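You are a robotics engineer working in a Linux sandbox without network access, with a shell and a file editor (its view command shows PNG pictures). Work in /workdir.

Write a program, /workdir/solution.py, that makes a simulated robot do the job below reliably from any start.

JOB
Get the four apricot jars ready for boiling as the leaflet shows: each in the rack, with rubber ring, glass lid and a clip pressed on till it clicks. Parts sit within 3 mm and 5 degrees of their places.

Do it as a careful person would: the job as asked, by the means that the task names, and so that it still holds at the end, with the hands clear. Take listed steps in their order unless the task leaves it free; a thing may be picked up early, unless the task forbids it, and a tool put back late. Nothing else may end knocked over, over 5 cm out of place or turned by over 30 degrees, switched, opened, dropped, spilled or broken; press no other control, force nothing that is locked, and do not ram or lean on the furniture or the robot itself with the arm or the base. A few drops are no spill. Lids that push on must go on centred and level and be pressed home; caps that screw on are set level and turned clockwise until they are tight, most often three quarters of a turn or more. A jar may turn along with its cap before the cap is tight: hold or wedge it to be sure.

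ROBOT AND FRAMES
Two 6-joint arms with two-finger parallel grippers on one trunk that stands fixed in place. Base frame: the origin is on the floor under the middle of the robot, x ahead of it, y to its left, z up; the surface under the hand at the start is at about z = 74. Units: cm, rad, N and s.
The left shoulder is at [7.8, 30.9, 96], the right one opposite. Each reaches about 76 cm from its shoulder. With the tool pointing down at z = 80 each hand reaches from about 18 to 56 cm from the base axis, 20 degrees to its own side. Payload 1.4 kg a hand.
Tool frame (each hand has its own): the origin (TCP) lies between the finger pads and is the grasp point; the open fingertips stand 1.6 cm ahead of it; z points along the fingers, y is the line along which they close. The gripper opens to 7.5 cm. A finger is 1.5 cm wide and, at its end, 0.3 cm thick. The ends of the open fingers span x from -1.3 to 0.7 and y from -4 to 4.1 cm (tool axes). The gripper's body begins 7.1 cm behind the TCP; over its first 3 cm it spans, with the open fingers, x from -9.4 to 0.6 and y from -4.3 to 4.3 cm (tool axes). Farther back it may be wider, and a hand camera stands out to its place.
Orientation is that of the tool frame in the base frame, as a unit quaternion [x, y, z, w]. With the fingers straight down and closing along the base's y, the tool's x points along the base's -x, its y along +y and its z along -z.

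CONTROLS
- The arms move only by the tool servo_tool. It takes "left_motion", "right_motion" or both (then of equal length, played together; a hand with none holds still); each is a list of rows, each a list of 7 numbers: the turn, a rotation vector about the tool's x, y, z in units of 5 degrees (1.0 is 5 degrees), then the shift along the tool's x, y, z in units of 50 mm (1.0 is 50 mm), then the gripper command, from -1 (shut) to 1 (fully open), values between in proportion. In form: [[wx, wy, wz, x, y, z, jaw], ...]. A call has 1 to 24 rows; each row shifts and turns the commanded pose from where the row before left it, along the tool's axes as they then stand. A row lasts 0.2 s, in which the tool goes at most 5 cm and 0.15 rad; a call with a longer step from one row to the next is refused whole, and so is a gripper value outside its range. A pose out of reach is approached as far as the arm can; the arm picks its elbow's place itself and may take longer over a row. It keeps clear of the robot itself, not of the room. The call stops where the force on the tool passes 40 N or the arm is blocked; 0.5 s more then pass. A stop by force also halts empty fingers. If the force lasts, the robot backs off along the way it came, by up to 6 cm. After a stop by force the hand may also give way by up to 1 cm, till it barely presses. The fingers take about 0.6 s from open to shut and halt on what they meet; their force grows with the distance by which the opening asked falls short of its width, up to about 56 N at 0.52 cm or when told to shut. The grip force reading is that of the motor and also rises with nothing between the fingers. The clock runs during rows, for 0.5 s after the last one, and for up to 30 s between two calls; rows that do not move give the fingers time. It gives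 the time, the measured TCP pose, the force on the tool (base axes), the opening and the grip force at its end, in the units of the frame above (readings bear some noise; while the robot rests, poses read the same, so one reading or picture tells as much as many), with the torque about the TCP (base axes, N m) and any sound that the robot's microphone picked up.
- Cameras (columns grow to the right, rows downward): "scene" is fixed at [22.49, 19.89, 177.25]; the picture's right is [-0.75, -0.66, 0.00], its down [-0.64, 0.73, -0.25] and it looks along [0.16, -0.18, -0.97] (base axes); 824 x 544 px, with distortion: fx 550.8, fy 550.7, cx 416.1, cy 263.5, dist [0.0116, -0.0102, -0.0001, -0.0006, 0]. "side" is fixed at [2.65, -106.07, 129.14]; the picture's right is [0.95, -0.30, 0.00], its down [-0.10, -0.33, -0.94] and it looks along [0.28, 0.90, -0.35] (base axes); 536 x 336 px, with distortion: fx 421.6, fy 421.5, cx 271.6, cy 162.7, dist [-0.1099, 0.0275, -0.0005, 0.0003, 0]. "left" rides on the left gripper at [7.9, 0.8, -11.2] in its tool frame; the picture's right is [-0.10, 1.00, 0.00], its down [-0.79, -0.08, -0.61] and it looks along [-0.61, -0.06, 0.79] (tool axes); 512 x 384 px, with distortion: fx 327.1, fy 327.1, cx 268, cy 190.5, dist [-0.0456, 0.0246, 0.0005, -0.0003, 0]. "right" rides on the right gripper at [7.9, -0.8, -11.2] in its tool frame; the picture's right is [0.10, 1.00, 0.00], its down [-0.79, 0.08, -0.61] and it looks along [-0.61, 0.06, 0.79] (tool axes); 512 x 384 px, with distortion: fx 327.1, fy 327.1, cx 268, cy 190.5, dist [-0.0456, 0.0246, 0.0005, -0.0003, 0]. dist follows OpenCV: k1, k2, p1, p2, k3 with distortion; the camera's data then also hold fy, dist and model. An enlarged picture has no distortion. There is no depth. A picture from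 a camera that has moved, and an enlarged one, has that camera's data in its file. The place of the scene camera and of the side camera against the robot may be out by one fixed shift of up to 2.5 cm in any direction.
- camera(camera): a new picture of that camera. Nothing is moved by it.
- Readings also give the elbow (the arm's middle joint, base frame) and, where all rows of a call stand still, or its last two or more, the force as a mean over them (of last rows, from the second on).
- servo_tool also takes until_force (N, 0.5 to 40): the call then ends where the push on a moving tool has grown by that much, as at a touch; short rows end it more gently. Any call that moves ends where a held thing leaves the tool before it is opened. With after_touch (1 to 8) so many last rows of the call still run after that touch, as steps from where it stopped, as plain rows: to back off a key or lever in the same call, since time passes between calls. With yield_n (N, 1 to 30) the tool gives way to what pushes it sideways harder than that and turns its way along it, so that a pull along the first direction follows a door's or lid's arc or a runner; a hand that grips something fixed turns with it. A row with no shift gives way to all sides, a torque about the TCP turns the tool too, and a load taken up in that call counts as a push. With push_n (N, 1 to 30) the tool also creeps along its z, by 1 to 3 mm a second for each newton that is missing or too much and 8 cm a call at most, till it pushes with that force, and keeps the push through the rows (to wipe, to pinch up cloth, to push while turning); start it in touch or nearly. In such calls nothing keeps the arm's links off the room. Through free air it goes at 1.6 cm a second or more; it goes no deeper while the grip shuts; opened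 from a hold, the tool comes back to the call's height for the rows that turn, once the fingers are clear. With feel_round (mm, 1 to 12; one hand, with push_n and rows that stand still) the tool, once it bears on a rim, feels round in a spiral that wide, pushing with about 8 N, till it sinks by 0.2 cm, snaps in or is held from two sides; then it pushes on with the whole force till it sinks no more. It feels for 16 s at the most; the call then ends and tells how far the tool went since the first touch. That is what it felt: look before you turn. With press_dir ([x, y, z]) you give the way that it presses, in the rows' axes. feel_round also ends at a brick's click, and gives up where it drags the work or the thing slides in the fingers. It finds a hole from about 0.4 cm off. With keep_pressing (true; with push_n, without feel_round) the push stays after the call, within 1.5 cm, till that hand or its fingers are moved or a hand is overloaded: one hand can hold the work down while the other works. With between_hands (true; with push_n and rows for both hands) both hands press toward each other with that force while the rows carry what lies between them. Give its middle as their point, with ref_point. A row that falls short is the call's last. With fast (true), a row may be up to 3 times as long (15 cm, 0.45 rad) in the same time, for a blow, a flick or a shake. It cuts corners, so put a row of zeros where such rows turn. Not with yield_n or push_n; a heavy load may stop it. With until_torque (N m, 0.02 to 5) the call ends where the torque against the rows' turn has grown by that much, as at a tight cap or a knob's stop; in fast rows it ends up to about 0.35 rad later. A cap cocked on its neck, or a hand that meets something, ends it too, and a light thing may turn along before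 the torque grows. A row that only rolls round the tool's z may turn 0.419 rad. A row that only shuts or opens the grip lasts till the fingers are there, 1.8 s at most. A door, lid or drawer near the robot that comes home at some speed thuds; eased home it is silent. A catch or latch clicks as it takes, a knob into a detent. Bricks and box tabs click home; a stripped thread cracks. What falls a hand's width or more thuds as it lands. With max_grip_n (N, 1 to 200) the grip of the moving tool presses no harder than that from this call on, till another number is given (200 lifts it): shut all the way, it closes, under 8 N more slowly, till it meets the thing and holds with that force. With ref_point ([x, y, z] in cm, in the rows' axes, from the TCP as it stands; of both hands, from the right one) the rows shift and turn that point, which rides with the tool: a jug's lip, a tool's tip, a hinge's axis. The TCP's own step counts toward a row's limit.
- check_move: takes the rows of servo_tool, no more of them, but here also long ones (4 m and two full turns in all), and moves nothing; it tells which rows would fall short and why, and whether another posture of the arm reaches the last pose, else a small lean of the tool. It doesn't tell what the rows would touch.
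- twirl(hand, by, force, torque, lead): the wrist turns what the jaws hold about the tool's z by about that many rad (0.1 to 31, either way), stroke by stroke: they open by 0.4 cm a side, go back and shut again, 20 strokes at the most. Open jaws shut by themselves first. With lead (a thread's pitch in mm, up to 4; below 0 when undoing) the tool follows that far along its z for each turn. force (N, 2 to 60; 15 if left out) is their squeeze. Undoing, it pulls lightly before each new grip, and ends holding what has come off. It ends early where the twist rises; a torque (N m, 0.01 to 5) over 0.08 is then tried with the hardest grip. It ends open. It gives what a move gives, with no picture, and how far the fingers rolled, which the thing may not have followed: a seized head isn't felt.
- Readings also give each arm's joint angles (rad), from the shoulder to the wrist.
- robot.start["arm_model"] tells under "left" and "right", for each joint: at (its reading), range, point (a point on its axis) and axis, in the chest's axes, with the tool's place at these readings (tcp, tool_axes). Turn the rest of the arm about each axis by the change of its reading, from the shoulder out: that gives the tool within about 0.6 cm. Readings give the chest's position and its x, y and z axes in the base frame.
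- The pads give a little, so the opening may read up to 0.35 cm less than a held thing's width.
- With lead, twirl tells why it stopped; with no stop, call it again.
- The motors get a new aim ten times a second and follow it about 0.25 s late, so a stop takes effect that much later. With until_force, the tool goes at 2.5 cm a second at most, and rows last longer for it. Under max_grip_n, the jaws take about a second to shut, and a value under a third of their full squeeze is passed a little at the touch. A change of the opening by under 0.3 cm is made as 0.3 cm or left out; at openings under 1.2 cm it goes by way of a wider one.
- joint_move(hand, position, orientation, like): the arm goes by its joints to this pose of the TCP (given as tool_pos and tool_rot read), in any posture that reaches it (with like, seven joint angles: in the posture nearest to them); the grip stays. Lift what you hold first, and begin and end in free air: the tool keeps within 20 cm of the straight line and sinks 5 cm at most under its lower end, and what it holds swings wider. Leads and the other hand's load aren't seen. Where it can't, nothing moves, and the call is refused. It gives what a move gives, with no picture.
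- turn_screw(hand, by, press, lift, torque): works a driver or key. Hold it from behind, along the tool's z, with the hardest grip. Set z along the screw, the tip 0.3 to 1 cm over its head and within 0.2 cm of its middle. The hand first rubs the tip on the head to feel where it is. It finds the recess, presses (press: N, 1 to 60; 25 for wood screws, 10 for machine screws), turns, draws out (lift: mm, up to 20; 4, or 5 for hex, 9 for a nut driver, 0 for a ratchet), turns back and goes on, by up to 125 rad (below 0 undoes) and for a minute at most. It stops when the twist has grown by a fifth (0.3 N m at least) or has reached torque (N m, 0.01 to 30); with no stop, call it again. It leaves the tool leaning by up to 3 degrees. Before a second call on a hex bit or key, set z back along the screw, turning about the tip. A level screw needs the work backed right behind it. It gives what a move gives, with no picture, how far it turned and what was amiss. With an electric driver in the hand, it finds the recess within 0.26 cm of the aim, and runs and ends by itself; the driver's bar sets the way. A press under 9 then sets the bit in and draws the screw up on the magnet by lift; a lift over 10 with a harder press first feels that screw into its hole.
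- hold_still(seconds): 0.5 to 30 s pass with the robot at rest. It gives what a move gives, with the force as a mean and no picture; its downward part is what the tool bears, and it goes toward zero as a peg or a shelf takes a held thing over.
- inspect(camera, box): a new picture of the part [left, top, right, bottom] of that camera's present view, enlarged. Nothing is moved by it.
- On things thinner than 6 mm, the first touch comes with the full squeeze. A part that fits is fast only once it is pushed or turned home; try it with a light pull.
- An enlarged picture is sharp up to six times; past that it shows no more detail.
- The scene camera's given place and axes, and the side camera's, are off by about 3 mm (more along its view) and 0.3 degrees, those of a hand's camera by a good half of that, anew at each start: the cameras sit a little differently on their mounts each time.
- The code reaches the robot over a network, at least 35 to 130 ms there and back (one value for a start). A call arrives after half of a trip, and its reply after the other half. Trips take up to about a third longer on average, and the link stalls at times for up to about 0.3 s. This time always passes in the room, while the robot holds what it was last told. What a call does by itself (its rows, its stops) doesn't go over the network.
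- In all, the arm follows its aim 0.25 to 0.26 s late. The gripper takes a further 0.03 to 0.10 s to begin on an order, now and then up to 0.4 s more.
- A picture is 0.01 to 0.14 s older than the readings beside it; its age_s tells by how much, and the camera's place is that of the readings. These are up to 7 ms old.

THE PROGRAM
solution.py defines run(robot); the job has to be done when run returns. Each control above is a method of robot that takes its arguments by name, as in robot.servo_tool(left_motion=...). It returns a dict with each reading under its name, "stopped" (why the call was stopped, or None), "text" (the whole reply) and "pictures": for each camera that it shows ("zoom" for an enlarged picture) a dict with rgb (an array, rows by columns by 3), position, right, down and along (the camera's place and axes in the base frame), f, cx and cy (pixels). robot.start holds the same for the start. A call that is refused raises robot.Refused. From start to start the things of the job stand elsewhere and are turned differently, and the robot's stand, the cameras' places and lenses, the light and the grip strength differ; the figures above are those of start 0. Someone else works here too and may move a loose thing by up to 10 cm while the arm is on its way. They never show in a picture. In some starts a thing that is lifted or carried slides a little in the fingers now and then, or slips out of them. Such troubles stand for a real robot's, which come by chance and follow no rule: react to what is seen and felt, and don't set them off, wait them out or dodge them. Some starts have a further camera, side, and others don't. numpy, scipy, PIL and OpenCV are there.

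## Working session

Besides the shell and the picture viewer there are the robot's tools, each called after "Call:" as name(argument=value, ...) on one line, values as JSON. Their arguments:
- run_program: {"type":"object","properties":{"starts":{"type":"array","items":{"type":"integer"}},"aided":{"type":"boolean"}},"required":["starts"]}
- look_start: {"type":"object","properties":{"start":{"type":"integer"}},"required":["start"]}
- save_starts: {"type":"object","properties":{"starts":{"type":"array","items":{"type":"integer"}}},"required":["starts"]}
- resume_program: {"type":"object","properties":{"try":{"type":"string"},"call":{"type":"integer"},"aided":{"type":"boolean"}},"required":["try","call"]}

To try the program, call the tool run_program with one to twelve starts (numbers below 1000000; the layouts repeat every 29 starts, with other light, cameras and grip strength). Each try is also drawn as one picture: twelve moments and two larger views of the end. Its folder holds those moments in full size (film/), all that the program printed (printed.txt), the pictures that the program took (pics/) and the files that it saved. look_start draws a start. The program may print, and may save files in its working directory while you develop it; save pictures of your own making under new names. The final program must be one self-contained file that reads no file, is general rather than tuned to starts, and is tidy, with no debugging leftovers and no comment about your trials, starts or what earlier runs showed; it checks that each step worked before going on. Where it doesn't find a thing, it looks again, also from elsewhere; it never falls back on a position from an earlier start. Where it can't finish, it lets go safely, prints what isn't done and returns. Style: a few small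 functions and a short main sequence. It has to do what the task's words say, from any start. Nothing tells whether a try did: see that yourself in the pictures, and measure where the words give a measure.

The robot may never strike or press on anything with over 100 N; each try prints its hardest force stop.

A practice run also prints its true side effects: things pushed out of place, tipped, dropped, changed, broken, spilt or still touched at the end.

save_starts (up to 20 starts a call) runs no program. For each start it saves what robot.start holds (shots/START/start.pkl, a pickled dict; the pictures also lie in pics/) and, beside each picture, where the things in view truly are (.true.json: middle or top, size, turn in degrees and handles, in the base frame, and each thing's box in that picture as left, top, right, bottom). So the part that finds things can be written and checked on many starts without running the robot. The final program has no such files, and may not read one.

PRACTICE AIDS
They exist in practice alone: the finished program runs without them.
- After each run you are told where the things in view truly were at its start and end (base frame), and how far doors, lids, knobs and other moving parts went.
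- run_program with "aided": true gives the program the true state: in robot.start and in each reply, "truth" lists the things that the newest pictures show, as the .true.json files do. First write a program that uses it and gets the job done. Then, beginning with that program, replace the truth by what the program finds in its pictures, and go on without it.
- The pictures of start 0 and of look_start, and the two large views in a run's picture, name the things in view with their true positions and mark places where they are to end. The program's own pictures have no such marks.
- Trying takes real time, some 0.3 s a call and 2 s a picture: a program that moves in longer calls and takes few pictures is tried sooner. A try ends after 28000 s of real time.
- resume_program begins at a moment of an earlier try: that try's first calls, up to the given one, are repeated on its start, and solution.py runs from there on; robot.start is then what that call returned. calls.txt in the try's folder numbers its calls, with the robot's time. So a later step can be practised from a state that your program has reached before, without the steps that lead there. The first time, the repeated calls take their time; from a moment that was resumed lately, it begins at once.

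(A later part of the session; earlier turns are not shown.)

```bash
cd /workdir; ls; wc -l src/*.py; cat src/p1_geom.py src/p2_rack.py src/p3_arm.py
```

```text
dev
log.txt
ov
pics
runs
shots
solution.py
src
start0
tmp
  125 src/p1_geom.py
  109 src/p2_rack.py
  235 src/p3_arm.py
   85 src/p4_room.py
  167 src/p5_see.py
  204 src/p6_survey.py
  224 src/p7_plan.py
  353 src/p8_skills.py
   37 src/p9_main.py
 1539 total
import collections
import contextlib
import itertools

import cv2
import numpy as np
from numpy.linalg import inv, norm
from scipy.optimize import least_squares
from scipy.spatial import cKDTree
from scipy.spatial.transform import Rotation

X, Y, Z = np.eye(3)
DEG = np.pi / 180
TABLE = 74.0
MAT = TABLE + 0.8
PLATE = TABLE + 0.9


class Trouble(Exception):
    """A step did not work out; the caller looks again and retries."""


# ---------------------------------------------------------------- geometry

def pose(R=np.eye(3), p=(0, 0, 0)):
    T = np.eye(4)
    T[:3, :3], T[:3, 3] = R, p
    return T


def shift(p):
    return pose(p=p)


def rot(vector):
    return cv2.Rodrigues(np.array(vector, float))[0]


def turn(vector):
    return pose(rot(vector))


def rotvec(T):
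    return Rotation.from_matrix(T[:3, :3]).as_rotvec()


def apply(T, points):
    return np.asarray(points) @ T[:3, :3].T + T[:3, 3]


def unit(v):
    return v / (norm(v, axis=-1, keepdims=True) + 1e-12)


def wrap(angle, period=2 * np.pi):
    return (angle + period / 2) % period - period / 2


def heading(v):
    return np.arctan2(v[1], v[0])


def between(A, B, t):
    R = A[:3, :3] @ rot(t * rotvec(A[:3, :3].T @ B[:3, :3]))
    return pose(R, (1 - t) * A[:3, 3] + t * B[:3, 3])


def aim(yaw, lean, p=(0, 0, 0)):
    """Tool pose with the fingers down, leant forward (camera lower) towards the heading yaw."""
    return pose(rot(Z * yaw) @ rot(Y * (np.pi - lean)), p)


# ---------------------------------------------------------------- pictures

class View:
    """A picture together with the pose of its camera."""

    def __init__(self, picture, T=None, white=(0, 0, 0)):
        self.picture, self.rgb, self.white, self.cache = picture, picture["rgb"], white, {}
        self.f = picture["f"]
        self.K = np.array([[self.f, 0, picture["cx"]], [0, picture.get("fy", self.f), picture["cy"]], [0, 0, 1]])
        self.dist = np.array(picture.get("dist", np.zeros(5)), float)
        self.given = pose(np.array([picture[k] for k in ("right", "down", "along")]).T, picture["position"])
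        self.T = self.given if T is None else T

    def project(self, points):
        c = (np.asarray(points) - self.T[:3, 3]) @ self.T[:3, :3]
        depth = np.maximum(c[..., 2], 0.5)
        u, v = c[..., 0] / depth, c[..., 1] / depth
        if self.dist.any():
            k1, k2, p1, p2 = self.dist[:4]
            r2 = np.minimum(u * u + v * v, 2.0)
            k = 1 + r2 * (k1 + k2 * r2)
            u, v = u * k + 2 * p1 * u * v + p2 * (r2 + 2 * u * u), v * k + p1 * (r2 + 2 * v * v) + 2 * p2 * u * v
        return np.stack([u * self.K[0, 0] + self.K[0, 2], v * self.K[1, 1] + self.K[1, 2]], -1)

    def rays(self, pixels):
        flat = cv2.undistortPoints(np.reshape(pixels, (-1, 1, 2)).astype(float), self.K, self.dist)[:, 0]
        return np.c_[flat, np.ones(len(flat))] @ self.T[:3, :3].T

    def at_height(self, pixels, z):
        d = self.rays(pixels)
        return self.T[:3, 3] + d * ((z - self.T[2, 3]) / d[:, 2])[:, None]

    def inside(self, pixels, border=0):
        h, w = self.rgb.shape[:2]
        return ((pixels >= border) & (pixels <= np.array([w, h]) - 1 - border)).all(-1)

    def scale(self, point):
        """Pixels per cm at a point."""
        return self.f / max((point - self.T[:3, 3]) @ self.T[:3, 2], 1.0)

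    def box(self, points):
        h, w = self.rgb.shape[:2]
        pixels = self.project(points)
        low = np.clip(pixels.min(0), 0, [w - 24, h - 24])
        high = np.clip(pixels.max(0), low + 24, [w, h])
        return [int(v) for v in (*low, *high)]

    def plan(self, frame, half, density):
        """The picture redrawn on the xy plane of a frame: column along x, row along y."""
        x, y = [(np.arange(int(2 * h * density)) / density - h) for h in np.broadcast_to(half, 2)]
        grid = np.stack(np.broadcast_arrays(x[None], y[:, None], 0.0), -1)
        pixels = self.project(apply(frame, grid)).astype(np.float32)
        return cv2.remap(self.rgb, pixels[..., 0], pixels[..., 1], cv2.INTER_LINEAR)


# ---------------------------------------------------------------- the rack's holes

PITCH = np.array([1.6, 1.4])
PATTERN_RADIUS = 10.3
HOLES = np.array([(i + j % 2 / 2, j) for i in range(-8, 9) for j in range(-8, 9)]) * PITCH
HOLES = HOLES[norm(HOLES, axis=1) < PATTERN_RADIUS]
DISC = np.c_[HOLES, np.zeros(len(HOLES))]
HOLDERS = np.array([(x, y, 0.0) for x in (-5.0, 5.0) for y in (-5.0, 5.0)])


def dark_dots(view, frame, half, density=20, roundness=0.95):
    """Centres (frame's xy) of the dark spots that are as large as the rack's holes."""
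    grey = cv2.GaussianBlur(cv2.cvtColor(view.plan(frame, half, density), cv2.COLOR_RGB2GRAY), (0, 0), 0.04 * density)
    size = int(1.0 * density) | 1
    ground = cv2.morphologyEx(grey, cv2.MORPH_CLOSE, cv2.getStructuringElement(cv2.MORPH_ELLIPSE, (size, size)))
    dots = []
    for outline in cv2.findContours(np.uint8(grey < 0.7 * ground), cv2.RETR_LIST, cv2.CHAIN_APPROX_NONE)[0]:
        m = cv2.moments(outline)
        if 0.1 < m["m00"] / density ** 2 < 0.6:
            small, large = np.linalg.eigvalsh([[m["mu20"], m["mu11"]], [m["mu11"], m["mu02"]]])
            if small > 0.45 * large and m["m00"] ** 2 > roundness * 4 * np.pi * np.sqrt(small * large):
                dots.append((m["m10"] / m["m00"], m["m01"] / m["m00"]))
    return np.reshape(dots, (-1, 2)) / density - half


def nearest_knot(points):
    row = np.round(points[:, 1] / PITCH[1])
    column = np.round(points[:, 0] / PITCH[0] - row % 2 / 2) + row % 2 / 2
    return np.c_[column, row] * PITCH


def grow_lattice(dots, seed):
    """Knots of the hole pattern, counted from the seed, for the dots that belong to it."""
    flat = dots - dots[seed]
    distance = norm(flat, axis=1)
    for reach in (2.0, 3.6, 5.5, 8, 12, 25):
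        knots = nearest_knot(flat)
        good = (distance < reach) & (norm(knots - flat, axis=1) < (0.4 if reach < 3 else 0.25))
        if good.sum() < 3:
            break
        terms = np.c_[dots, np.ones(len(dots))]
        if good.sum() >= 20:
            terms = np.c_[terms, dots ** 2, dots.prod(1)]
        flat = terms @ np.linalg.lstsq(terms[good], knots[good], rcond=None)[0]
    knots = nearest_knot(flat)
    return knots, (norm(knots - flat, axis=1) < 0.12) & good


def match_holes(view, rack, trust):
    """Holes (rack frame) and their pixels. The less the trust in the view's pose, the more the pattern's rim counts."""
    dots = dark_dots(view, rack, 14.0)
    if len(dots) < 8:
        return None
    gaps = cKDTree(dots).query(dots, 5)[0][:, 1:]
    seeds = np.argsort(np.abs(gaps - 1.6).sum(1))[:4]
    knots, good, seed = max(((*grow_lattice(dots, s), s) for s in seeds), key=lambda grown: grown[1].sum())
    if good.sum() < 8:
        return None
    knots, dots = knots[good], dots[good]
    offset = np.median(dots - knots, axis=0)
    knots = knots + max(HOLES, key=lambda o: (norm(knots + o, axis=1) < PATTERN_RADIUS).sum() - trust * norm(o - offset))
    keep = norm(knots, axis=1) < PATTERN_RADIUS
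    lifted = np.zeros((keep.sum(), 1))
    return np.c_[knots[keep], lifted], view.project(apply(rack, np.c_[dots[keep], lifted]))


def camera_from_holes(view, rack, holes, pixels):
    """The camera pose that explains the pixels, and the weight (6 x 6) of a turn and shift in its own axes."""
    points = apply(rack, holes)

    def errors(x):
        return (View(view.picture, view.T @ pose(rot(x[:3]), x[3:])).project(points) - pixels).ravel()

    fit = least_squares(errors, np.zeros(6), loss="soft_l1", f_scale=0.3)
    return view.T @ pose(rot(fit.x[:3]), fit.x[3:]), fit.jac.T @ fit.jac / max(0.25, fit.fun.std()) ** 2


def rough_rack(view):
    """Middle of the densest patch of holes in a whole picture."""
    frame, half = shift((45, 10, PLATE)), np.array([36.0, 50.0])
    dots = dark_dots(view, frame, half, density=12, roundness=0.9)
    if len(dots) < 30:
        return None
    tree = cKDTree(dots)
    dots = dots[(np.abs(tree.query(dots, 4)[0][:, 1:] - 1.6) < 0.25).all(1)]
    if len(dots) < 15:
        return None
    crowd = max(cKDTree(dots).query_ball_point(dots, 11), key=len)
    return apply(frame, np.r_[(dots[crowd].min(0) + dots[crowd].max(0)) / 2, 0])


def fit_rack(view, middle):
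    """Rack pose (x from handle to handle) as seen from a camera of known attitude; its height is left free."""
    dots = dark_dots(view, shift(middle), 14.0)
    if len(dots) < 20:
        return None
    pairs = cKDTree(dots).query_pairs(1.9, output_type="ndarray")
    steps = dots[pairs[:, 0]] - dots[pairs[:, 1]]
    yaw = np.angle(np.exp(6j * heading(steps.T)).sum()) / 6
    fits = []
    for start in yaw + np.arange(3) * 60 * DEG:
        match = match_holes(view, pose(rot(Z * start), middle), trust=0.05)
        if match is not None and len(match[0]) >= 20:
            fit = least_squares(lambda x: (view.project(apply(pose(rot(Z * x[3]), x[:3]), match[0])) - match[1]).ravel(),
                                np.r_[middle, start], loss="soft_l1", f_scale=0.5)
            fits.append((fit.cost / len(match[0]), pose(rot(Z * fit.x[3]), fit.x[:3])))
    return min(fits, key=lambda f: f[0])[1] if fits else None


# ---------------------------------------------------------------- the arms

SHOULDER_OUT, UPPER_ARM, FOREARM, WRIST = 2.0, 26.4, np.array([-6.0, 0, 24.5]), 7.4
HAND = np.array([4.4, 0, 16.63])
LOWEST = np.array([-2.4, -1.45, 0.45, -1.47, -1.47, -2.0])
HIGHEST = np.array([2.4, 1.98, 2.95, 1.47, 1.47, 2.0])
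FRICTION = np.array([0.005, 0.026, 0.019, 0.016, 0.014, 0.012])
BREAKAWAY = np.array([0.015, 0.03, 0.035, 0, 0, 0])
STROKE = [1, 3, 4, 5]
OPEN = 7.5
# Expected size of the errors: joint zeros, sag, backlash, place of the arm, turn and shift of the hand.
ERROR_SIZE = np.r_[[0.02, 0.04, 0.04, 0.05, 0.05, 0.05], [0.01] * 5, [0.002] * 6, [1.5, 1.5, 0.7], [0.01] * 3, [0.15] * 3]


def forward(u, base):
    R = rot(Z * u[0])
    p = base + R @ X * SHOULDER_OUT
    for angle, link in zip(u[1:4], (Z * UPPER_ARM, FOREARM, Z * WRIST)):
        R = R @ rot(Y * angle)
        p = p + R @ link
    R = R @ rot(X * u[4]) @ rot(Z * u[5])
    return pose(R, p + R @ HAND)


def inverse(T, base):
    """Joint angles for a tool pose, or None if it is too far."""
    w = T[:3, 3] - T[:3, :3] @ HAND - base
    swing = heading(w)
    R = rot(-Z * swing) @ T[:3, :3]
    pitch = np.arctan2(R[0, 2], R[2, 2]) % (2 * np.pi)
    r, z = np.hypot(*w[:2]) - SHOULDER_OUT - WRIST * np.sin(pitch), w[2] - WRIST * np.cos(pitch)
    fore = norm(FOREARM)
    bend = (r * r + z * z - UPPER_ARM ** 2 - fore ** 2) / (2 * UPPER_ARM * fore)
    if abs(bend) > 1:
        return None
    shoulder = np.arctan2(r, z) - np.arctan2(fore * np.sqrt(1 - bend ** 2), UPPER_ARM + fore * bend)
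    elbow = np.arccos(bend) - np.arctan2(FOREARM[0], FOREARM[2])
    return np.array([swing, shoulder, elbow, pitch - shoulder - elbow,
                     -np.arcsin(np.clip(R[1, 2], -1, 1)), np.arctan2(R[1, 0], R[1, 1])])


def bending(u, slack, error):
    """How far the links stand from the motors' angles."""
    upper, fore, hand = np.sin(np.cumsum(u[1:4]) - [0, 0.24, 0])
    sideways = np.sin(u[4]) * np.cos(u[1:4].sum())
    sag = error[6:11]
    return (error[:6] + error[11:17] * slack
            + [0, sag[0] * (upper - 0.5) + sag[1] * (fore - 1), sag[2] * (fore - 1), sag[3] * hand, sag[4] * sideways, 0])


class Arm:
    """One arm. Its poses are true poses in the room, not the motors' readings."""

    def __init__(self, robot, side):
        self.robot, self.side = robot, side
        self.base = np.array(robot.start["chest position"]) + robot.start["arm_model"][side]["point"][0]
        self.base[2] = robot.start["chest position"][2]
        self.error = np.zeros(len(ERROR_SIZE))
        self.sightings = []
        self.way, self.slack, self.lead = np.zeros(6), np.zeros(6), {1: FRICTION, -1: -FRICTION}
        self.asked, self.white = OPEN, np.zeros(3)
        self.load, self.grip, self.source = None, None, None
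        self.take(robot.start)
        self.command, self.unsure = self.read, True
        self.wide = View(robot.start["pictures"][side])
        self.mount = inv(self.read) @ self.wide.given

    def take(self, reply):
        self.reply = reply
        self.read = pose(Rotation.from_quat(reply[self.side + "_tool_rot"]).as_matrix(), reply[self.side + "_tool_pos"])
        self.u = inverse(self.read, self.base)
        if self.u is None:
            sign = 1 if self.side == "right" else -1
            angles = np.delete(reply[self.side + "_joint angles"], 2) - np.eye(6)[4] * np.pi / 2
            self.u = angles * [sign, 1, 1, 1, sign, sign]
        self.width = reply[self.side + "_width"]

    def model(self, u, slack, error):
        return forward(u + bending(u, slack, error), self.base + error[17:20]) @ pose(rot(error[20:23]), error[23:26])

    @property
    def T(self):
        return self.model(self.u, self.slack, self.error)

    def solve(self, T, margin=0.0):
        """Motor angles that put the tool at T, or None."""
        error = self.error
        u = inverse(T @ inv(pose(rot(error[20:23]), error[23:26])), self.base + error[17:20])
        if u is None:
            return None
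        u = u - bending(u - error[:6], self.slack, error)
        return u if (u > LOWEST + margin).all() and (u < HIGHEST - margin).all() else None

    def misfit(self, sighting, error):
        u, slack, seen, root = sighting
        gap = seen @ self.model(u, slack, error) @ self.mount
        return root @ np.r_[cv2.Rodrigues(gap[:3, :3])[0].ravel(), gap[:3, 3]]

    def learn(self, camera, weight):
        """Refit the arm's errors to one more sighting of its camera's true pose."""
        spread = inv(weight) + np.diag([0.0015] * 3 + [0.06] * 3) ** 2
        self.sightings.append((self.u, self.slack, inv(camera), np.linalg.cholesky(inv(spread)).T))
        self.error = self.refit(self.sightings).x

    def refit(self, sightings):
        return least_squares(lambda error: np.concatenate([error / ERROR_SIZE] + [self.misfit(s, error) for s in sightings]),
                             self.error, x_scale=ERROR_SIZE, max_nfev=6)

    def look(self, points=None):
        """A picture from the hand's camera, enlarged on the given points."""
        self.wide.T = self.T @ self.mount
        if points is None:
            return View(self.robot.camera(camera=self.side)["pictures"][self.side], self.wide.T, self.white)
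        return View(self.robot.inspect(camera=self.side, box=self.wide.box(points))["pictures"]["zoom"], self.wide.T, self.white)

    def line(self, start, goal, speed):
        """Joint angles along a straight line that starts and ends gently."""
        A, B = forward(start, self.base), forward(goal, self.base)
        spin = (goal[0] - goal[5]) - (start[0] - start[5])
        spin += wrap(heading(B[:3, 1]) - heading(A[:3, 1]) - spin) if abs(A[2, 1]) + abs(B[2, 1]) < 0.7 else 0
        level = pose(rot(-Z * spin) @ B[:3, :3], B[:3, 3])
        length = max(norm(B[:3, 3] - A[:3, 3]), 36 * np.hypot(spin, norm(rotvec(inv(A) @ level))))
        count = int(1.3 * length / speed) + 2
        steps = np.arange(1, count + 1) / count
        steps -= 0.8 * np.sin(2 * np.pi * steps) / (2 * np.pi) * min(1.0, 4 / count + 0.3)
        path = []
        for t in steps:
            T = between(A, level, t)
            path.append(inverse(pose(rot(Z * spin * t) @ T[:3, :3], T[:3, 3]), self.base))
        if any(u is None or (u < np.minimum(LOWEST, start) - 0.04).any() or (u > np.maximum(HIGHEST, start) + 0.04).any()
               for u in path):
            return [start + t * (goal - start) for t in steps]
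        return path

    def send(self, poses, **options):
        """Lead the commanded pose through poses; tells whether the robot stopped short."""
        jaw = 2 * self.asked / OPEN - 1
        rows = []
        for goal in poses:
            start, step = self.command, inv(self.command) @ goal
            parts = int(max(norm(step[:3, 3]) / 4.8, norm(rotvec(step)) / 0.145)) + 1
            for k in range(parts):
                T = between(start, goal, (k + 1) / parts)
                step, self.command = inv(self.command) @ T, T
                rows.append([float(v) for v in (*rotvec(step) / (5 * DEG), *step[:3, 3] / 5, jaw)])
        for k in range(0, len(rows), 24):
            self.take(self.robot.servo_tool(**{self.side + "_motion": rows[k:k + 24]}, **options))
            stopped = self.reply["stopped"] or "out of reach" in self.reply["text"]
            if stopped or "push_n" in options:
                self.command, self.unsure = self.read, True
                return stopped
        return False

    def follow(self, path, **options):
        """Run along joint angles, adding to each command what the joint's friction takes away."""
        start, last, way, run, poses = self.u, self.u, self.way, np.zeros(6), []
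        for u in path:
            step = np.where(np.abs(u - last) > 0.0007, u - last, 0)
            run = np.where(step * way < 0, 0, run) + np.abs(step)
            way, last = np.where(step == 0, way, np.sign(step)), last + step
            command = last + (self.lead[1] * (1 + way) + self.lead[-1] * (1 - way)) / 2
            command[2] = max(command[2], 0.3)
            poses.append(forward(command, self.base))
        stopped = self.send(poses + poses[-1:], **options)
        self.slack = np.where((np.abs(self.u - start) > 0.002) | (run > 0.02), way, self.slack)
        self.way = way * [1, 0, 0, 1, 1, 1]
        if not stopped and not options:
            for side in (1, -1):
                lesson = (way == side) * (run > BREAKAWAY) * 0.7 * np.clip(last - self.u, -0.02, 0.02)
                self.lead[side] = np.clip(self.lead[side] + lesson, side * FRICTION - 0.03, side * FRICTION + 0.03)
        return stopped

    def path(self, goals, speed=3.5):
        """Joint angles along straight lines through the goals (speed in cm a row)."""
        path = [self.u]
        for T in goals:
            u = self.solve(T, -0.04)
            if u is None:
                raise Trouble("the %s hand cannot reach %s" % (self.side, T[:3, 3].round(1)))
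            path += self.line(path[-1], u, speed)
        return path[1:]

    def go(self, *goals, speed=3.5, **options):
        return self.follow(self.path(goals, speed), **options)

    def bend(self, start, T, point, joints):
        """Angles that bring a point of the hand to its place at T by the given joints alone."""
        u, level = start.copy(), [1, 1, 1 in joints]
        for _ in range(3):
            slack = np.where(np.abs(u - start) > 0.002, np.sign(u - start), self.slack)

            def gap(u):
                now = self.model(u, slack, self.error)
                return np.r_[(apply(T, point) - apply(now, point)) * level,
                             cv2.Rodrigues(T[:3, :3] @ now[:3, :3].T)[0].ravel() * [1, 1, 5]]

            J = np.array([gap(u) - gap(u + np.eye(6)[j] * 1e-4) for j in joints]).T / 1e-4
            u[joints] += np.linalg.lstsq(J, gap(u), rcond=None)[0]
        return u

    def above(self, T, point, height):
        """The pose from which a stroke of that height ends at T."""
        u = self.solve(T, -0.04)
        if u is None:
            raise Trouble("the %s hand cannot reach %s" % (self.side, T[:3, 3].round(1)))
        u = self.bend(u, shift(Z * height) @ T, point, STROKE)
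        return self.model(np.clip(u, LOWEST, HIGHEST), self.slack, self.error)

    def stroke(self, T, point=(0, 0, 0), speed=1.0, **options):
        """A short, exact way up or down. The elbow sticks and slips in small moves, so it stays put."""
        goal = self.bend(self.u, T, point, STROKE)
        count = int(norm(self.miss(T, point)) / speed) + 1
        return self.follow([self.u + (goal - self.u) * (k + 1) / count for k in range(count)], **options)

    def trim(self, T, point=(0, 0, 0), within=0.07, tries=4):
        """Take out what is left of the level miss with the wrist alone."""
        for _ in range(tries):
            if norm(self.miss(T, point)[:2]) < within and abs(rotvec(T @ inv(self.T))[2]) < 1.0 * DEG:
                break
            self.follow([self.bend(self.u, T, point, STROKE[1:])])

    def miss(self, T, point=(0, 0, 0)):
        return apply(T, point) - apply(self.T, point)

    def jaws(self, width, force=200, rows=1):
        self.asked = float(np.clip(width, 0, OPEN))
        self.send([self.command] * rows, max_grip_n=force)

    def resync(self):
        """In free air: command the present pose outright, so that the command is known again."""
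        self.unsure = False
        self.take(self.robot.joint_move(hand=self.side, position=self.command[:3, 3].tolist(),
                                        orientation=Rotation.from_matrix(self.command[:3, :3]).as_quat().tolist()))
```

```bash
cd /workdir; cat src/p4_room.py src/p5_see.py
```

```text
# ---------------------------------------------------------------- the things and the room they leave

def circle(radius, z, count=48):
    angles = np.arange(count) * 2 * np.pi / count
    return np.c_[radius * np.cos(angles), radius * np.sin(angles), np.full(count, z)]


def polyline(corners, step):
    """Middles and spans of short pieces of a line through the corners."""
    points, spans = [], []
    for a, b in zip(corners, corners[1:]):
        count = max(1, round(norm(b - a) / step))
        points += [a + (b - a) * (k + 0.5) / count for k in range(count)]
        spans += [(b - a) / count] * count
    return np.array(points), np.array(spans)


# A jar's origin is at its foot, a ring's and a lid's in the middle, a clip's where it bears on the lid.
# A clip's x runs from leg to leg and its y across the strip.
RIM, JAR_TOP, RING_HOLE, PEG, STRIP = 2.9, 8.4, 2.35, 2.07, 0.8
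CLIP = np.array([(0.62, 0, 0), (1.44, 0, 0.76), (2.47, 0, 0.76), (3.19, 0, 0.16), (3.19, 0, -1.82), (3.05, 0, -2.13), (3.33, 0, -2.5)])
CLIP = np.r_[CLIP[::-1] * [-1, 1, 1], CLIP]
FINGER = np.array([(0.65, 0.9, -1.59), (0.65, 0.75, -1.19), (0.65, 0.25, 1.52), (0.65, -0.03, 1.4), (-0.48, 0, 1.54), (-2.11, 0.03, -0.28)])
FINGERS = [(FINGER + Y * OPEN / 2) * [1, side, 1] for side in (1, -1)]
SHAPE = {
    "fingers": np.concatenate(FINGERS),
    "jar": np.concatenate([circle(RIM, z, 20) for z in np.linspace(0, 7.5, 7)] + [circle(r, JAR_TOP, 16) for r in (1.2, 2.3)]),
    "ring": np.r_[circle(RIM, 0.15, 24), circle(RIM, -0.15, 24), circle(1.3, 0, 8)],
    "lid": np.r_[circle(RIM, 0.6, 24), circle(RIM, -0.6, 24), circle(1.5, 0.6, 12)],
    "clip": np.concatenate([polyline(CLIP + Y * y, 0.6)[0] for y in (-STRIP, STRIP)]),
}
SEAT = {"jar": 0.0, "ring": 7.65, "lid": 8.4, "clip": 9.1}
RACK_SHAPE = np.concatenate([circle(3.4, 3.0, 20) + holder for holder in HOLDERS] + [
    polyline(np.array([(x, -3, 4.0), (x, 3, 4.0)]), 0.7)[0] for x in (-11.8, 11.8)])
TRUNK = np.array([(x, y, z) for y in np.arange(-43, 44, 2.0)
                  for x, z in [(16.8, z) for z in (78, 81, 84)] + [(x, 86.8) for x in (16.8, 14, 11, 8)]])
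TRUNK = np.concatenate([TRUNK] + [circle(6.0, z, 16) + (7.8, y, 0) for y in (-30.9, 30.9) for z in np.arange(89, 105, 2.5)])
# Boxes (low and high corner) round the hand, mirrored in y; those of the fingers count from their inner faces.
FINGER_BOXES = np.array([[(-1.2, 0, 0), (0.7, 0.5, 1.57)], [(-2.6, 0, -1.5), (0.8, 0.8, 0)],
                         [(-4.3, 0, -3.5), (0.8, 1.6, -1.5)], [(-7, 0, -7), (0.8, 2.3, -3.5)]])
BODY_BOXES = np.array([[(-9.4, 0, -10), (0.8, 4.8, -7)], [(-8, 0, -14), (-0.8, 3.6, -10)],
                       [(-13, 0, -26), (3, 8, -14)], [(0, 0, -13), (9.6, 2.3, -9.6)]])
HAND_SHAPE = np.concatenate([np.mgrid[tuple(slice(a, b, 1j * (int((b - a) / 2.5) + 2)) for a, b in box.T)].reshape(3, -1).T * [1, side, 1]
                             for box in np.r_[FINGER_BOXES, BODY_BOXES] for side in (1, -1)])
CUBE = np.array(list(itertools.product((-1, 1), repeat=3)))


class Thing:
    def __init__(self, kind, T, score=0.0):
        self.kind, self.T, self.score, self.holder = kind, T, score, None

    @property
    def points(self):
        return apply(self.T, SHAPE[self.kind])

    @property
    def middle(self):
        return self.points.mean(0)

    @property
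    def tilt(self):
        return np.arccos(np.clip(self.T[2, 2], -1, 1))


def clash(thing, other):
    """Whether two things would have to share their room, so that one of them is an illusion."""
    apart = thing.middle - other.middle
    if other.holder is not None and thing.kind != other.kind and apart[2] > -1:
        return False
    return norm(apart[:2]) < 1.5 + sum(part.kind != "clip" for part in (thing, other))


def clearance(T, opening, obstacles):
    """Least distance from the fingers and from the rest of the hand at T to the obstacle points."""
    near = (obstacles - T[:3, 3]) @ T[:3, :3]
    near = near[norm(near - [-2, 0, -10], axis=1) < 24]
    near[:, 1] = np.abs(near[:, 1])
    boxes = np.r_[FINGER_BOXES + Y * opening / 2, BODY_BOXES]
    outside = np.maximum(boxes[:, :1] - near, near - boxes[:, 1:])
    gaps = (norm(np.maximum(outside, 0), axis=2) + np.minimum(outside.max(2), 0)).min(1, initial=9)
    up = T[2, :3]
    lowest = T[2, 3] + np.minimum(BODY_BOXES[:, 0] * up, BODY_BOXES[:, 1] * up)[:, [0, 2]].sum(1) - BODY_BOXES[:, 1, 1] * abs(up[1])
    return gaps[:4].min(), min(gaps[4:].min(), lowest.min() - MAT)


# ---------------------------------------------------------------- fitting outlines to pictures

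# Round edges: radius, height, and which way the two faces beside the edge look (0: seen through glass).
ROUND_EDGES = {
    "jar": [(1.96, 8.4, 0, 0), (1.96, 6.5, 0, 0), (RIM, 7.5, 1, 1), (RIM, 7.0, 1, -1), (2.4, 6.2, 1, 0), (2.4, 0.5, 1, -1), (2.8, 0.1, 1, -1)],
    "ring": [(RIM, 0.15, 1, 1), (RIM, -0.15, 1, -1), (RING_HOLE, 0.15, -1, 1), (RING_HOLE, -0.15, -1, -1)],
    "lid": [(RIM, 0.6, 1, 1), (RIM, -0.6, 1, -1), (2.3, 0.6, 0, 0), (2.4, 0.2, 0, 0), (0.78, 0.65, 0, 0)],
}
WALLS = {"jar": [(2.8, 0.4, 6.3), (2.4, 0.5, 6.2)], "ring": [], "lid": [(RIM, -0.5, 0.5)]}
# Cylinders (radius, low, high) whose outlines run just inside and just outside a thing's colour.
PAINT = {"jar": [(2.0, 1.0, 5.8), (2.9, -0.1, 6.8)], "ring": [(2.62, 0.05, 0.1), (3.25, -0.2, 0.2)],
         "lid": [(2.5, 0.3, 0.6), (3.3, -0.6, 0.6)]}
EDGE_LENGTH = {"jar": 60, "ring": 50, "lid": 50, "clip": 30, "fingers": 12}
SHARP_EDGES = {
    "clip": ([polyline(CLIP + Y * y, 0.35) for y in (-STRIP, STRIP)]
             + [polyline([fold - Y * STRIP, fold + Y * STRIP], 0.55) for fold in CLIP]),
    "fingers": [polyline(finger, 0.15) for finger in FINGERS],
}
RANDOM = np.random.default_rng(0)


def ramp(value, low, high):
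    return np.clip((value - low) / (high - low), 0, 1)


def tint(rgb, kind, white):
    """How much each pixel has the colour of that kind of thing, from 0 to 1."""
    r, g, b = np.moveaxis(np.log(cv2.GaussianBlur(np.float32(rgb), (0, 0), 0.8) + 8) - np.float32(white), -1, 0)
    if kind == "jar":
        return ramp(r - b, 0.3, 0.6) * ramp(r - g, 0.1, 0.25) * ramp(g - b - 0.35 * (r - g), -0.02, 0.1)
    if kind == "ring":
        return ramp(r - g, 0.35, 0.6) * ramp(g - b - 0.35 * (r - g), 0.05, -0.08)
    if kind == "lid":
        return ramp(g - (r + b) / 2, 0.06, 0.12) * ramp(g - b, -0.05, 0.03) * ramp(g - b, 0.45, 0.3) * ramp(g - r, 0.0, 0.08)
    if kind == "mat":
        return ramp(b - r, 0.3, 0.45) * ramp(b - g, 0.08, 0.16)
    return np.zeros_like(r)


def edges(rgb):
    """Sharp edges as vectors at twice their angle, faint ones nearly as long as strong ones."""
    logs = cv2.GaussianBlur(np.log(np.float32(rgb) + 20), (0, 0), 0.9)
    gx, gy = [cv2.Sobel(logs, cv2.CV_32F, *order) for order in ((1, 0), (0, 1))]
    field = cv2.GaussianBlur(np.dstack([(gy * gy - gx * gx).sum(2), -2 * (gx * gy).sum(2)]), (0, 0), 0.8)
    energy = norm(field, axis=2)
    floor = 4 * np.median(energy) + 1e-4
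    strength = np.sqrt(energy)
    crest = np.maximum(strength - cv2.GaussianBlur(cv2.erode(strength, np.ones((7, 7))), (0, 0), 2) - 0.5 * np.sqrt(floor), 0)
    return field * (crest / (cv2.dilate(strength, np.ones((5, 5))) + np.sqrt(floor)) * 1.3 / (energy + 1e-9))[..., None]


def arc(eye, radius, z, side, face, rule=np.logical_or):
    points, out = circle(radius, z, int(14 * radius) + 4), circle(1, 0, int(14 * radius) + 4)
    seen = rule(side * ((eye - points) * out).sum(1) >= 0, face * (eye[2] - z) > 0)
    return points[seen], np.cross(Z, out[seen]) * 2 * np.pi * radius / len(points)


def flanks(eye, radius, low, high):
    """The two straight lines in the outline of a cylinder."""
    if norm(eye[:2]) < 1.2 * radius:
        return []
    feet = [rot(Z * (heading(eye) + sign * np.arccos(radius / norm(eye[:2])))) @ X * radius for sign in (1, -1)]
    return [polyline([foot + Z * low, foot + Z * high], 0.45) for foot in feet]


def outline(kind, eye):
    """Short pieces (middles and spans) of the edges seen from an eye, in the thing's own frame."""
    lines = SHARP_EDGES.get(kind) or ([arc(eye, *edge) for edge in ROUND_EDGES[kind]]
                                      + [line for wall in WALLS[kind] for line in flanks(eye, *wall)])
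    return [np.concatenate(part) for part in zip(*lines)]


def marks(view, kind, T):
    """Points of a thing at T with what the picture should hold there: two edge terms and the colour."""
    eye = apply(inv(T), view.T[:3, 3])
    points, spans = outline(kind, eye)
    flat, ends = [view.project(apply(T, p)) @ [1, 1j] / view.scale(T[:3, 3]) for p in (points, points + spans)]
    length, way = np.abs(ends - flat), np.exp(1j * np.angle(ends - flat))
    apart = np.complex64((flat - flat[:, None]) / way[:, None])
    overlap = np.exp(-0.5 * ((apart.real / 0.3) ** 2 + (apart.imag / 0.1) ** 2)) @ length / (0.3 * np.sqrt(2 * np.pi))
    terms = way ** 2 * length / np.maximum(overlap, 1) / EDGE_LENGTH[kind]
    terms = np.c_[terms.real, terms.imag, np.zeros(len(terms))]
    for (radius, low, high), weight in zip(PAINT.get(kind, ()), (0.25, -0.2)):
        lines = [arc(eye, radius, z, 1, face, np.logical_xor) for z, face in ((low, -1), (high, 1))] + flanks(eye, radius, low, high)
        paint = np.concatenate([line[0] for line in lines])
        points, terms = np.r_[points, paint], np.r_[terms, np.tile(Z * weight / len(paint), (len(paint), 1))]
    return points, np.float32(terms / max(view.inside(view.project(apply(T, points))).mean(), 0.7))


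def features(view, kind, blur):
    """The picture's edges and colour, blurred by so many pixels."""
    if "edges" not in view.cache:
        view.cache["edges"] = edges(view.rgb)
    if kind not in view.cache:
        view.cache[kind] = tint(view.rgb, kind, view.white)
    blur = round(max(blur, 0.7), 1)
    if (kind, blur) not in view.cache:
        both = cv2.GaussianBlur(np.float32(np.dstack([view.cache["edges"], view.cache[kind]])), (0, 0), blur)
        both[..., :2] = (both[..., :2] - 0.7 * cv2.blur(both[..., :2], (int(3 * blur + 6) * 2 + 1,) * 2)) * (1 + blur / 4)
        view.cache[kind, blur] = both
    return view.cache[kind, blur]


def fit(view, kind, T, spread, axes=np.eye(3), blurs=(0.12, 0.07, 0.035)):
    """The pose near T that suits the picture best. spread: how far it may be turned and shifted, in the given axes."""
    middle, spread = SHAPE[kind].mean(0), np.asarray(spread, float)
    centre, scale = apply(T, middle), view.scale(apply(T, middle))

    def poses(x):
        R = Rotation.from_rotvec(x[:, :3] @ axes.T).as_matrix() @ T[:3, :3]
        return R, centre + x[:, 3:] @ axes.T - R @ middle

    def rate(x, points, terms, blur):
        R, p = poses(x)
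        pixels = np.float32(view.project(points @ R.transpose(0, 2, 1) + p[:, None]))
        found = cv2.remap(features(view, kind, blur * scale), pixels, None, cv2.INTER_LINEAR)
        return found.reshape(len(x), -1) @ terms.ravel() - 0.004 * ((x / spread) ** 2).sum(1)

    mean, found, ray = np.zeros(6), T, unit(centre - view.T[:3, 3]) @ axes
    for blur in blurs:
        model, weight = marks(view, kind, found), np.diag(1 / spread ** 2 + np.repeat([(1.8 / blur) ** 2, 0.05], 3))
        weight[3:, 3:] += (np.eye(3) - np.outer(ray, ray) * (1 - (3.5 * scale / view.f) ** 2)) / (1.5 * blur) ** 2
        root = np.linalg.cholesky(inv(weight))
        for _ in range(5):
            x = mean + np.r_[np.zeros((1, 6)), RANDOM.standard_normal((99, 6))] @ root.T
            best = x[np.argsort(-rate(x, *model, blur))[:10]]
            moves, mean = best - mean, best.mean(0)
            root = np.linalg.cholesky(0.7 * moves.T @ moves / len(best) + 0.22 * root @ root.T)
        found = pose(*[part[0] for part in poses(mean[None])])
    return Thing(kind, found, rate(mean[None], *marks(view, kind, found), blurs[-1])[0])


def rests(kind):
    """The ways in which a thing can lie on a level top."""
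    if kind == "clip":
        return ([rot(Z * yaw * DEG) @ rot(X * roll * DEG) for yaw in range(0, 360, 12) for roll in (68, 90, 112)]
                + [rot(Z * yaw * DEG) @ rot(X * roll * DEG) for yaw in range(0, 180, 12) for roll in (0, 180)])
    leaning = [rot(axis * 13 * DEG) for axis in circle(1, 0, 8)]
    return [np.eye(3)] + leaning + [rot(axis * np.pi / 2) for axis in circle(1, 0, 30) if kind == "jar"]


def resting(kind, R, spot):
    points = SHAPE[kind] @ R.T
    return pose(R, spot - np.r_[points.mean(0)[:2], points[:, 2].min()])


def search(view, kind, guesses, within, spread, keep=8):
    """Slide each guessed pose over the picture by up to so many cm, then fit the best of them."""
    centre = apply(guesses[0], SHAPE[kind].mean(0))
    step = 0.16 * view.scale(centre)
    size, free = 41, int(within / 0.16)
    grid = np.stack(np.meshgrid(*[np.arange(-size - free, size + free + 1)] * 2), -1) * step + view.project(centre)
    patch = cv2.remap(features(view, kind, 1.1 * step), np.float32(grid), None, cv2.INTER_LINEAR)
    found = []
    for T in guesses:
        points, terms = marks(view, kind, T)
        cells = np.clip(np.round((view.project(apply(T, points)) - view.project(centre)) / step).astype(int), -size, size) + size
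        template = np.zeros((2 * size + 1, 2 * size + 1, 3), np.float32)
        np.add.at(template, (cells[:, 1], cells[:, 0]), terms)
        _, score, _, place = cv2.minMaxLoc(cv2.matchTemplate(patch, template, cv2.TM_CCORR))
        middle = apply(T, SHAPE[kind].mean(0))
        found.append((score, shift(view.at_height(view.project(middle) + (np.array(place) - free) * step, middle[2])[0] - middle) @ T))
    found.sort(key=lambda f: -f[0])
    rough = sorted((fit(view, kind, T, spread, blurs=(0.12, 0.07)) for _, T in found[:keep]), key=lambda thing: -thing.score)
    return max((fit(view, kind, thing.T, spread, blurs=(0.06, 0.035)) for thing in rough[:2]), key=lambda thing: thing.score)
```

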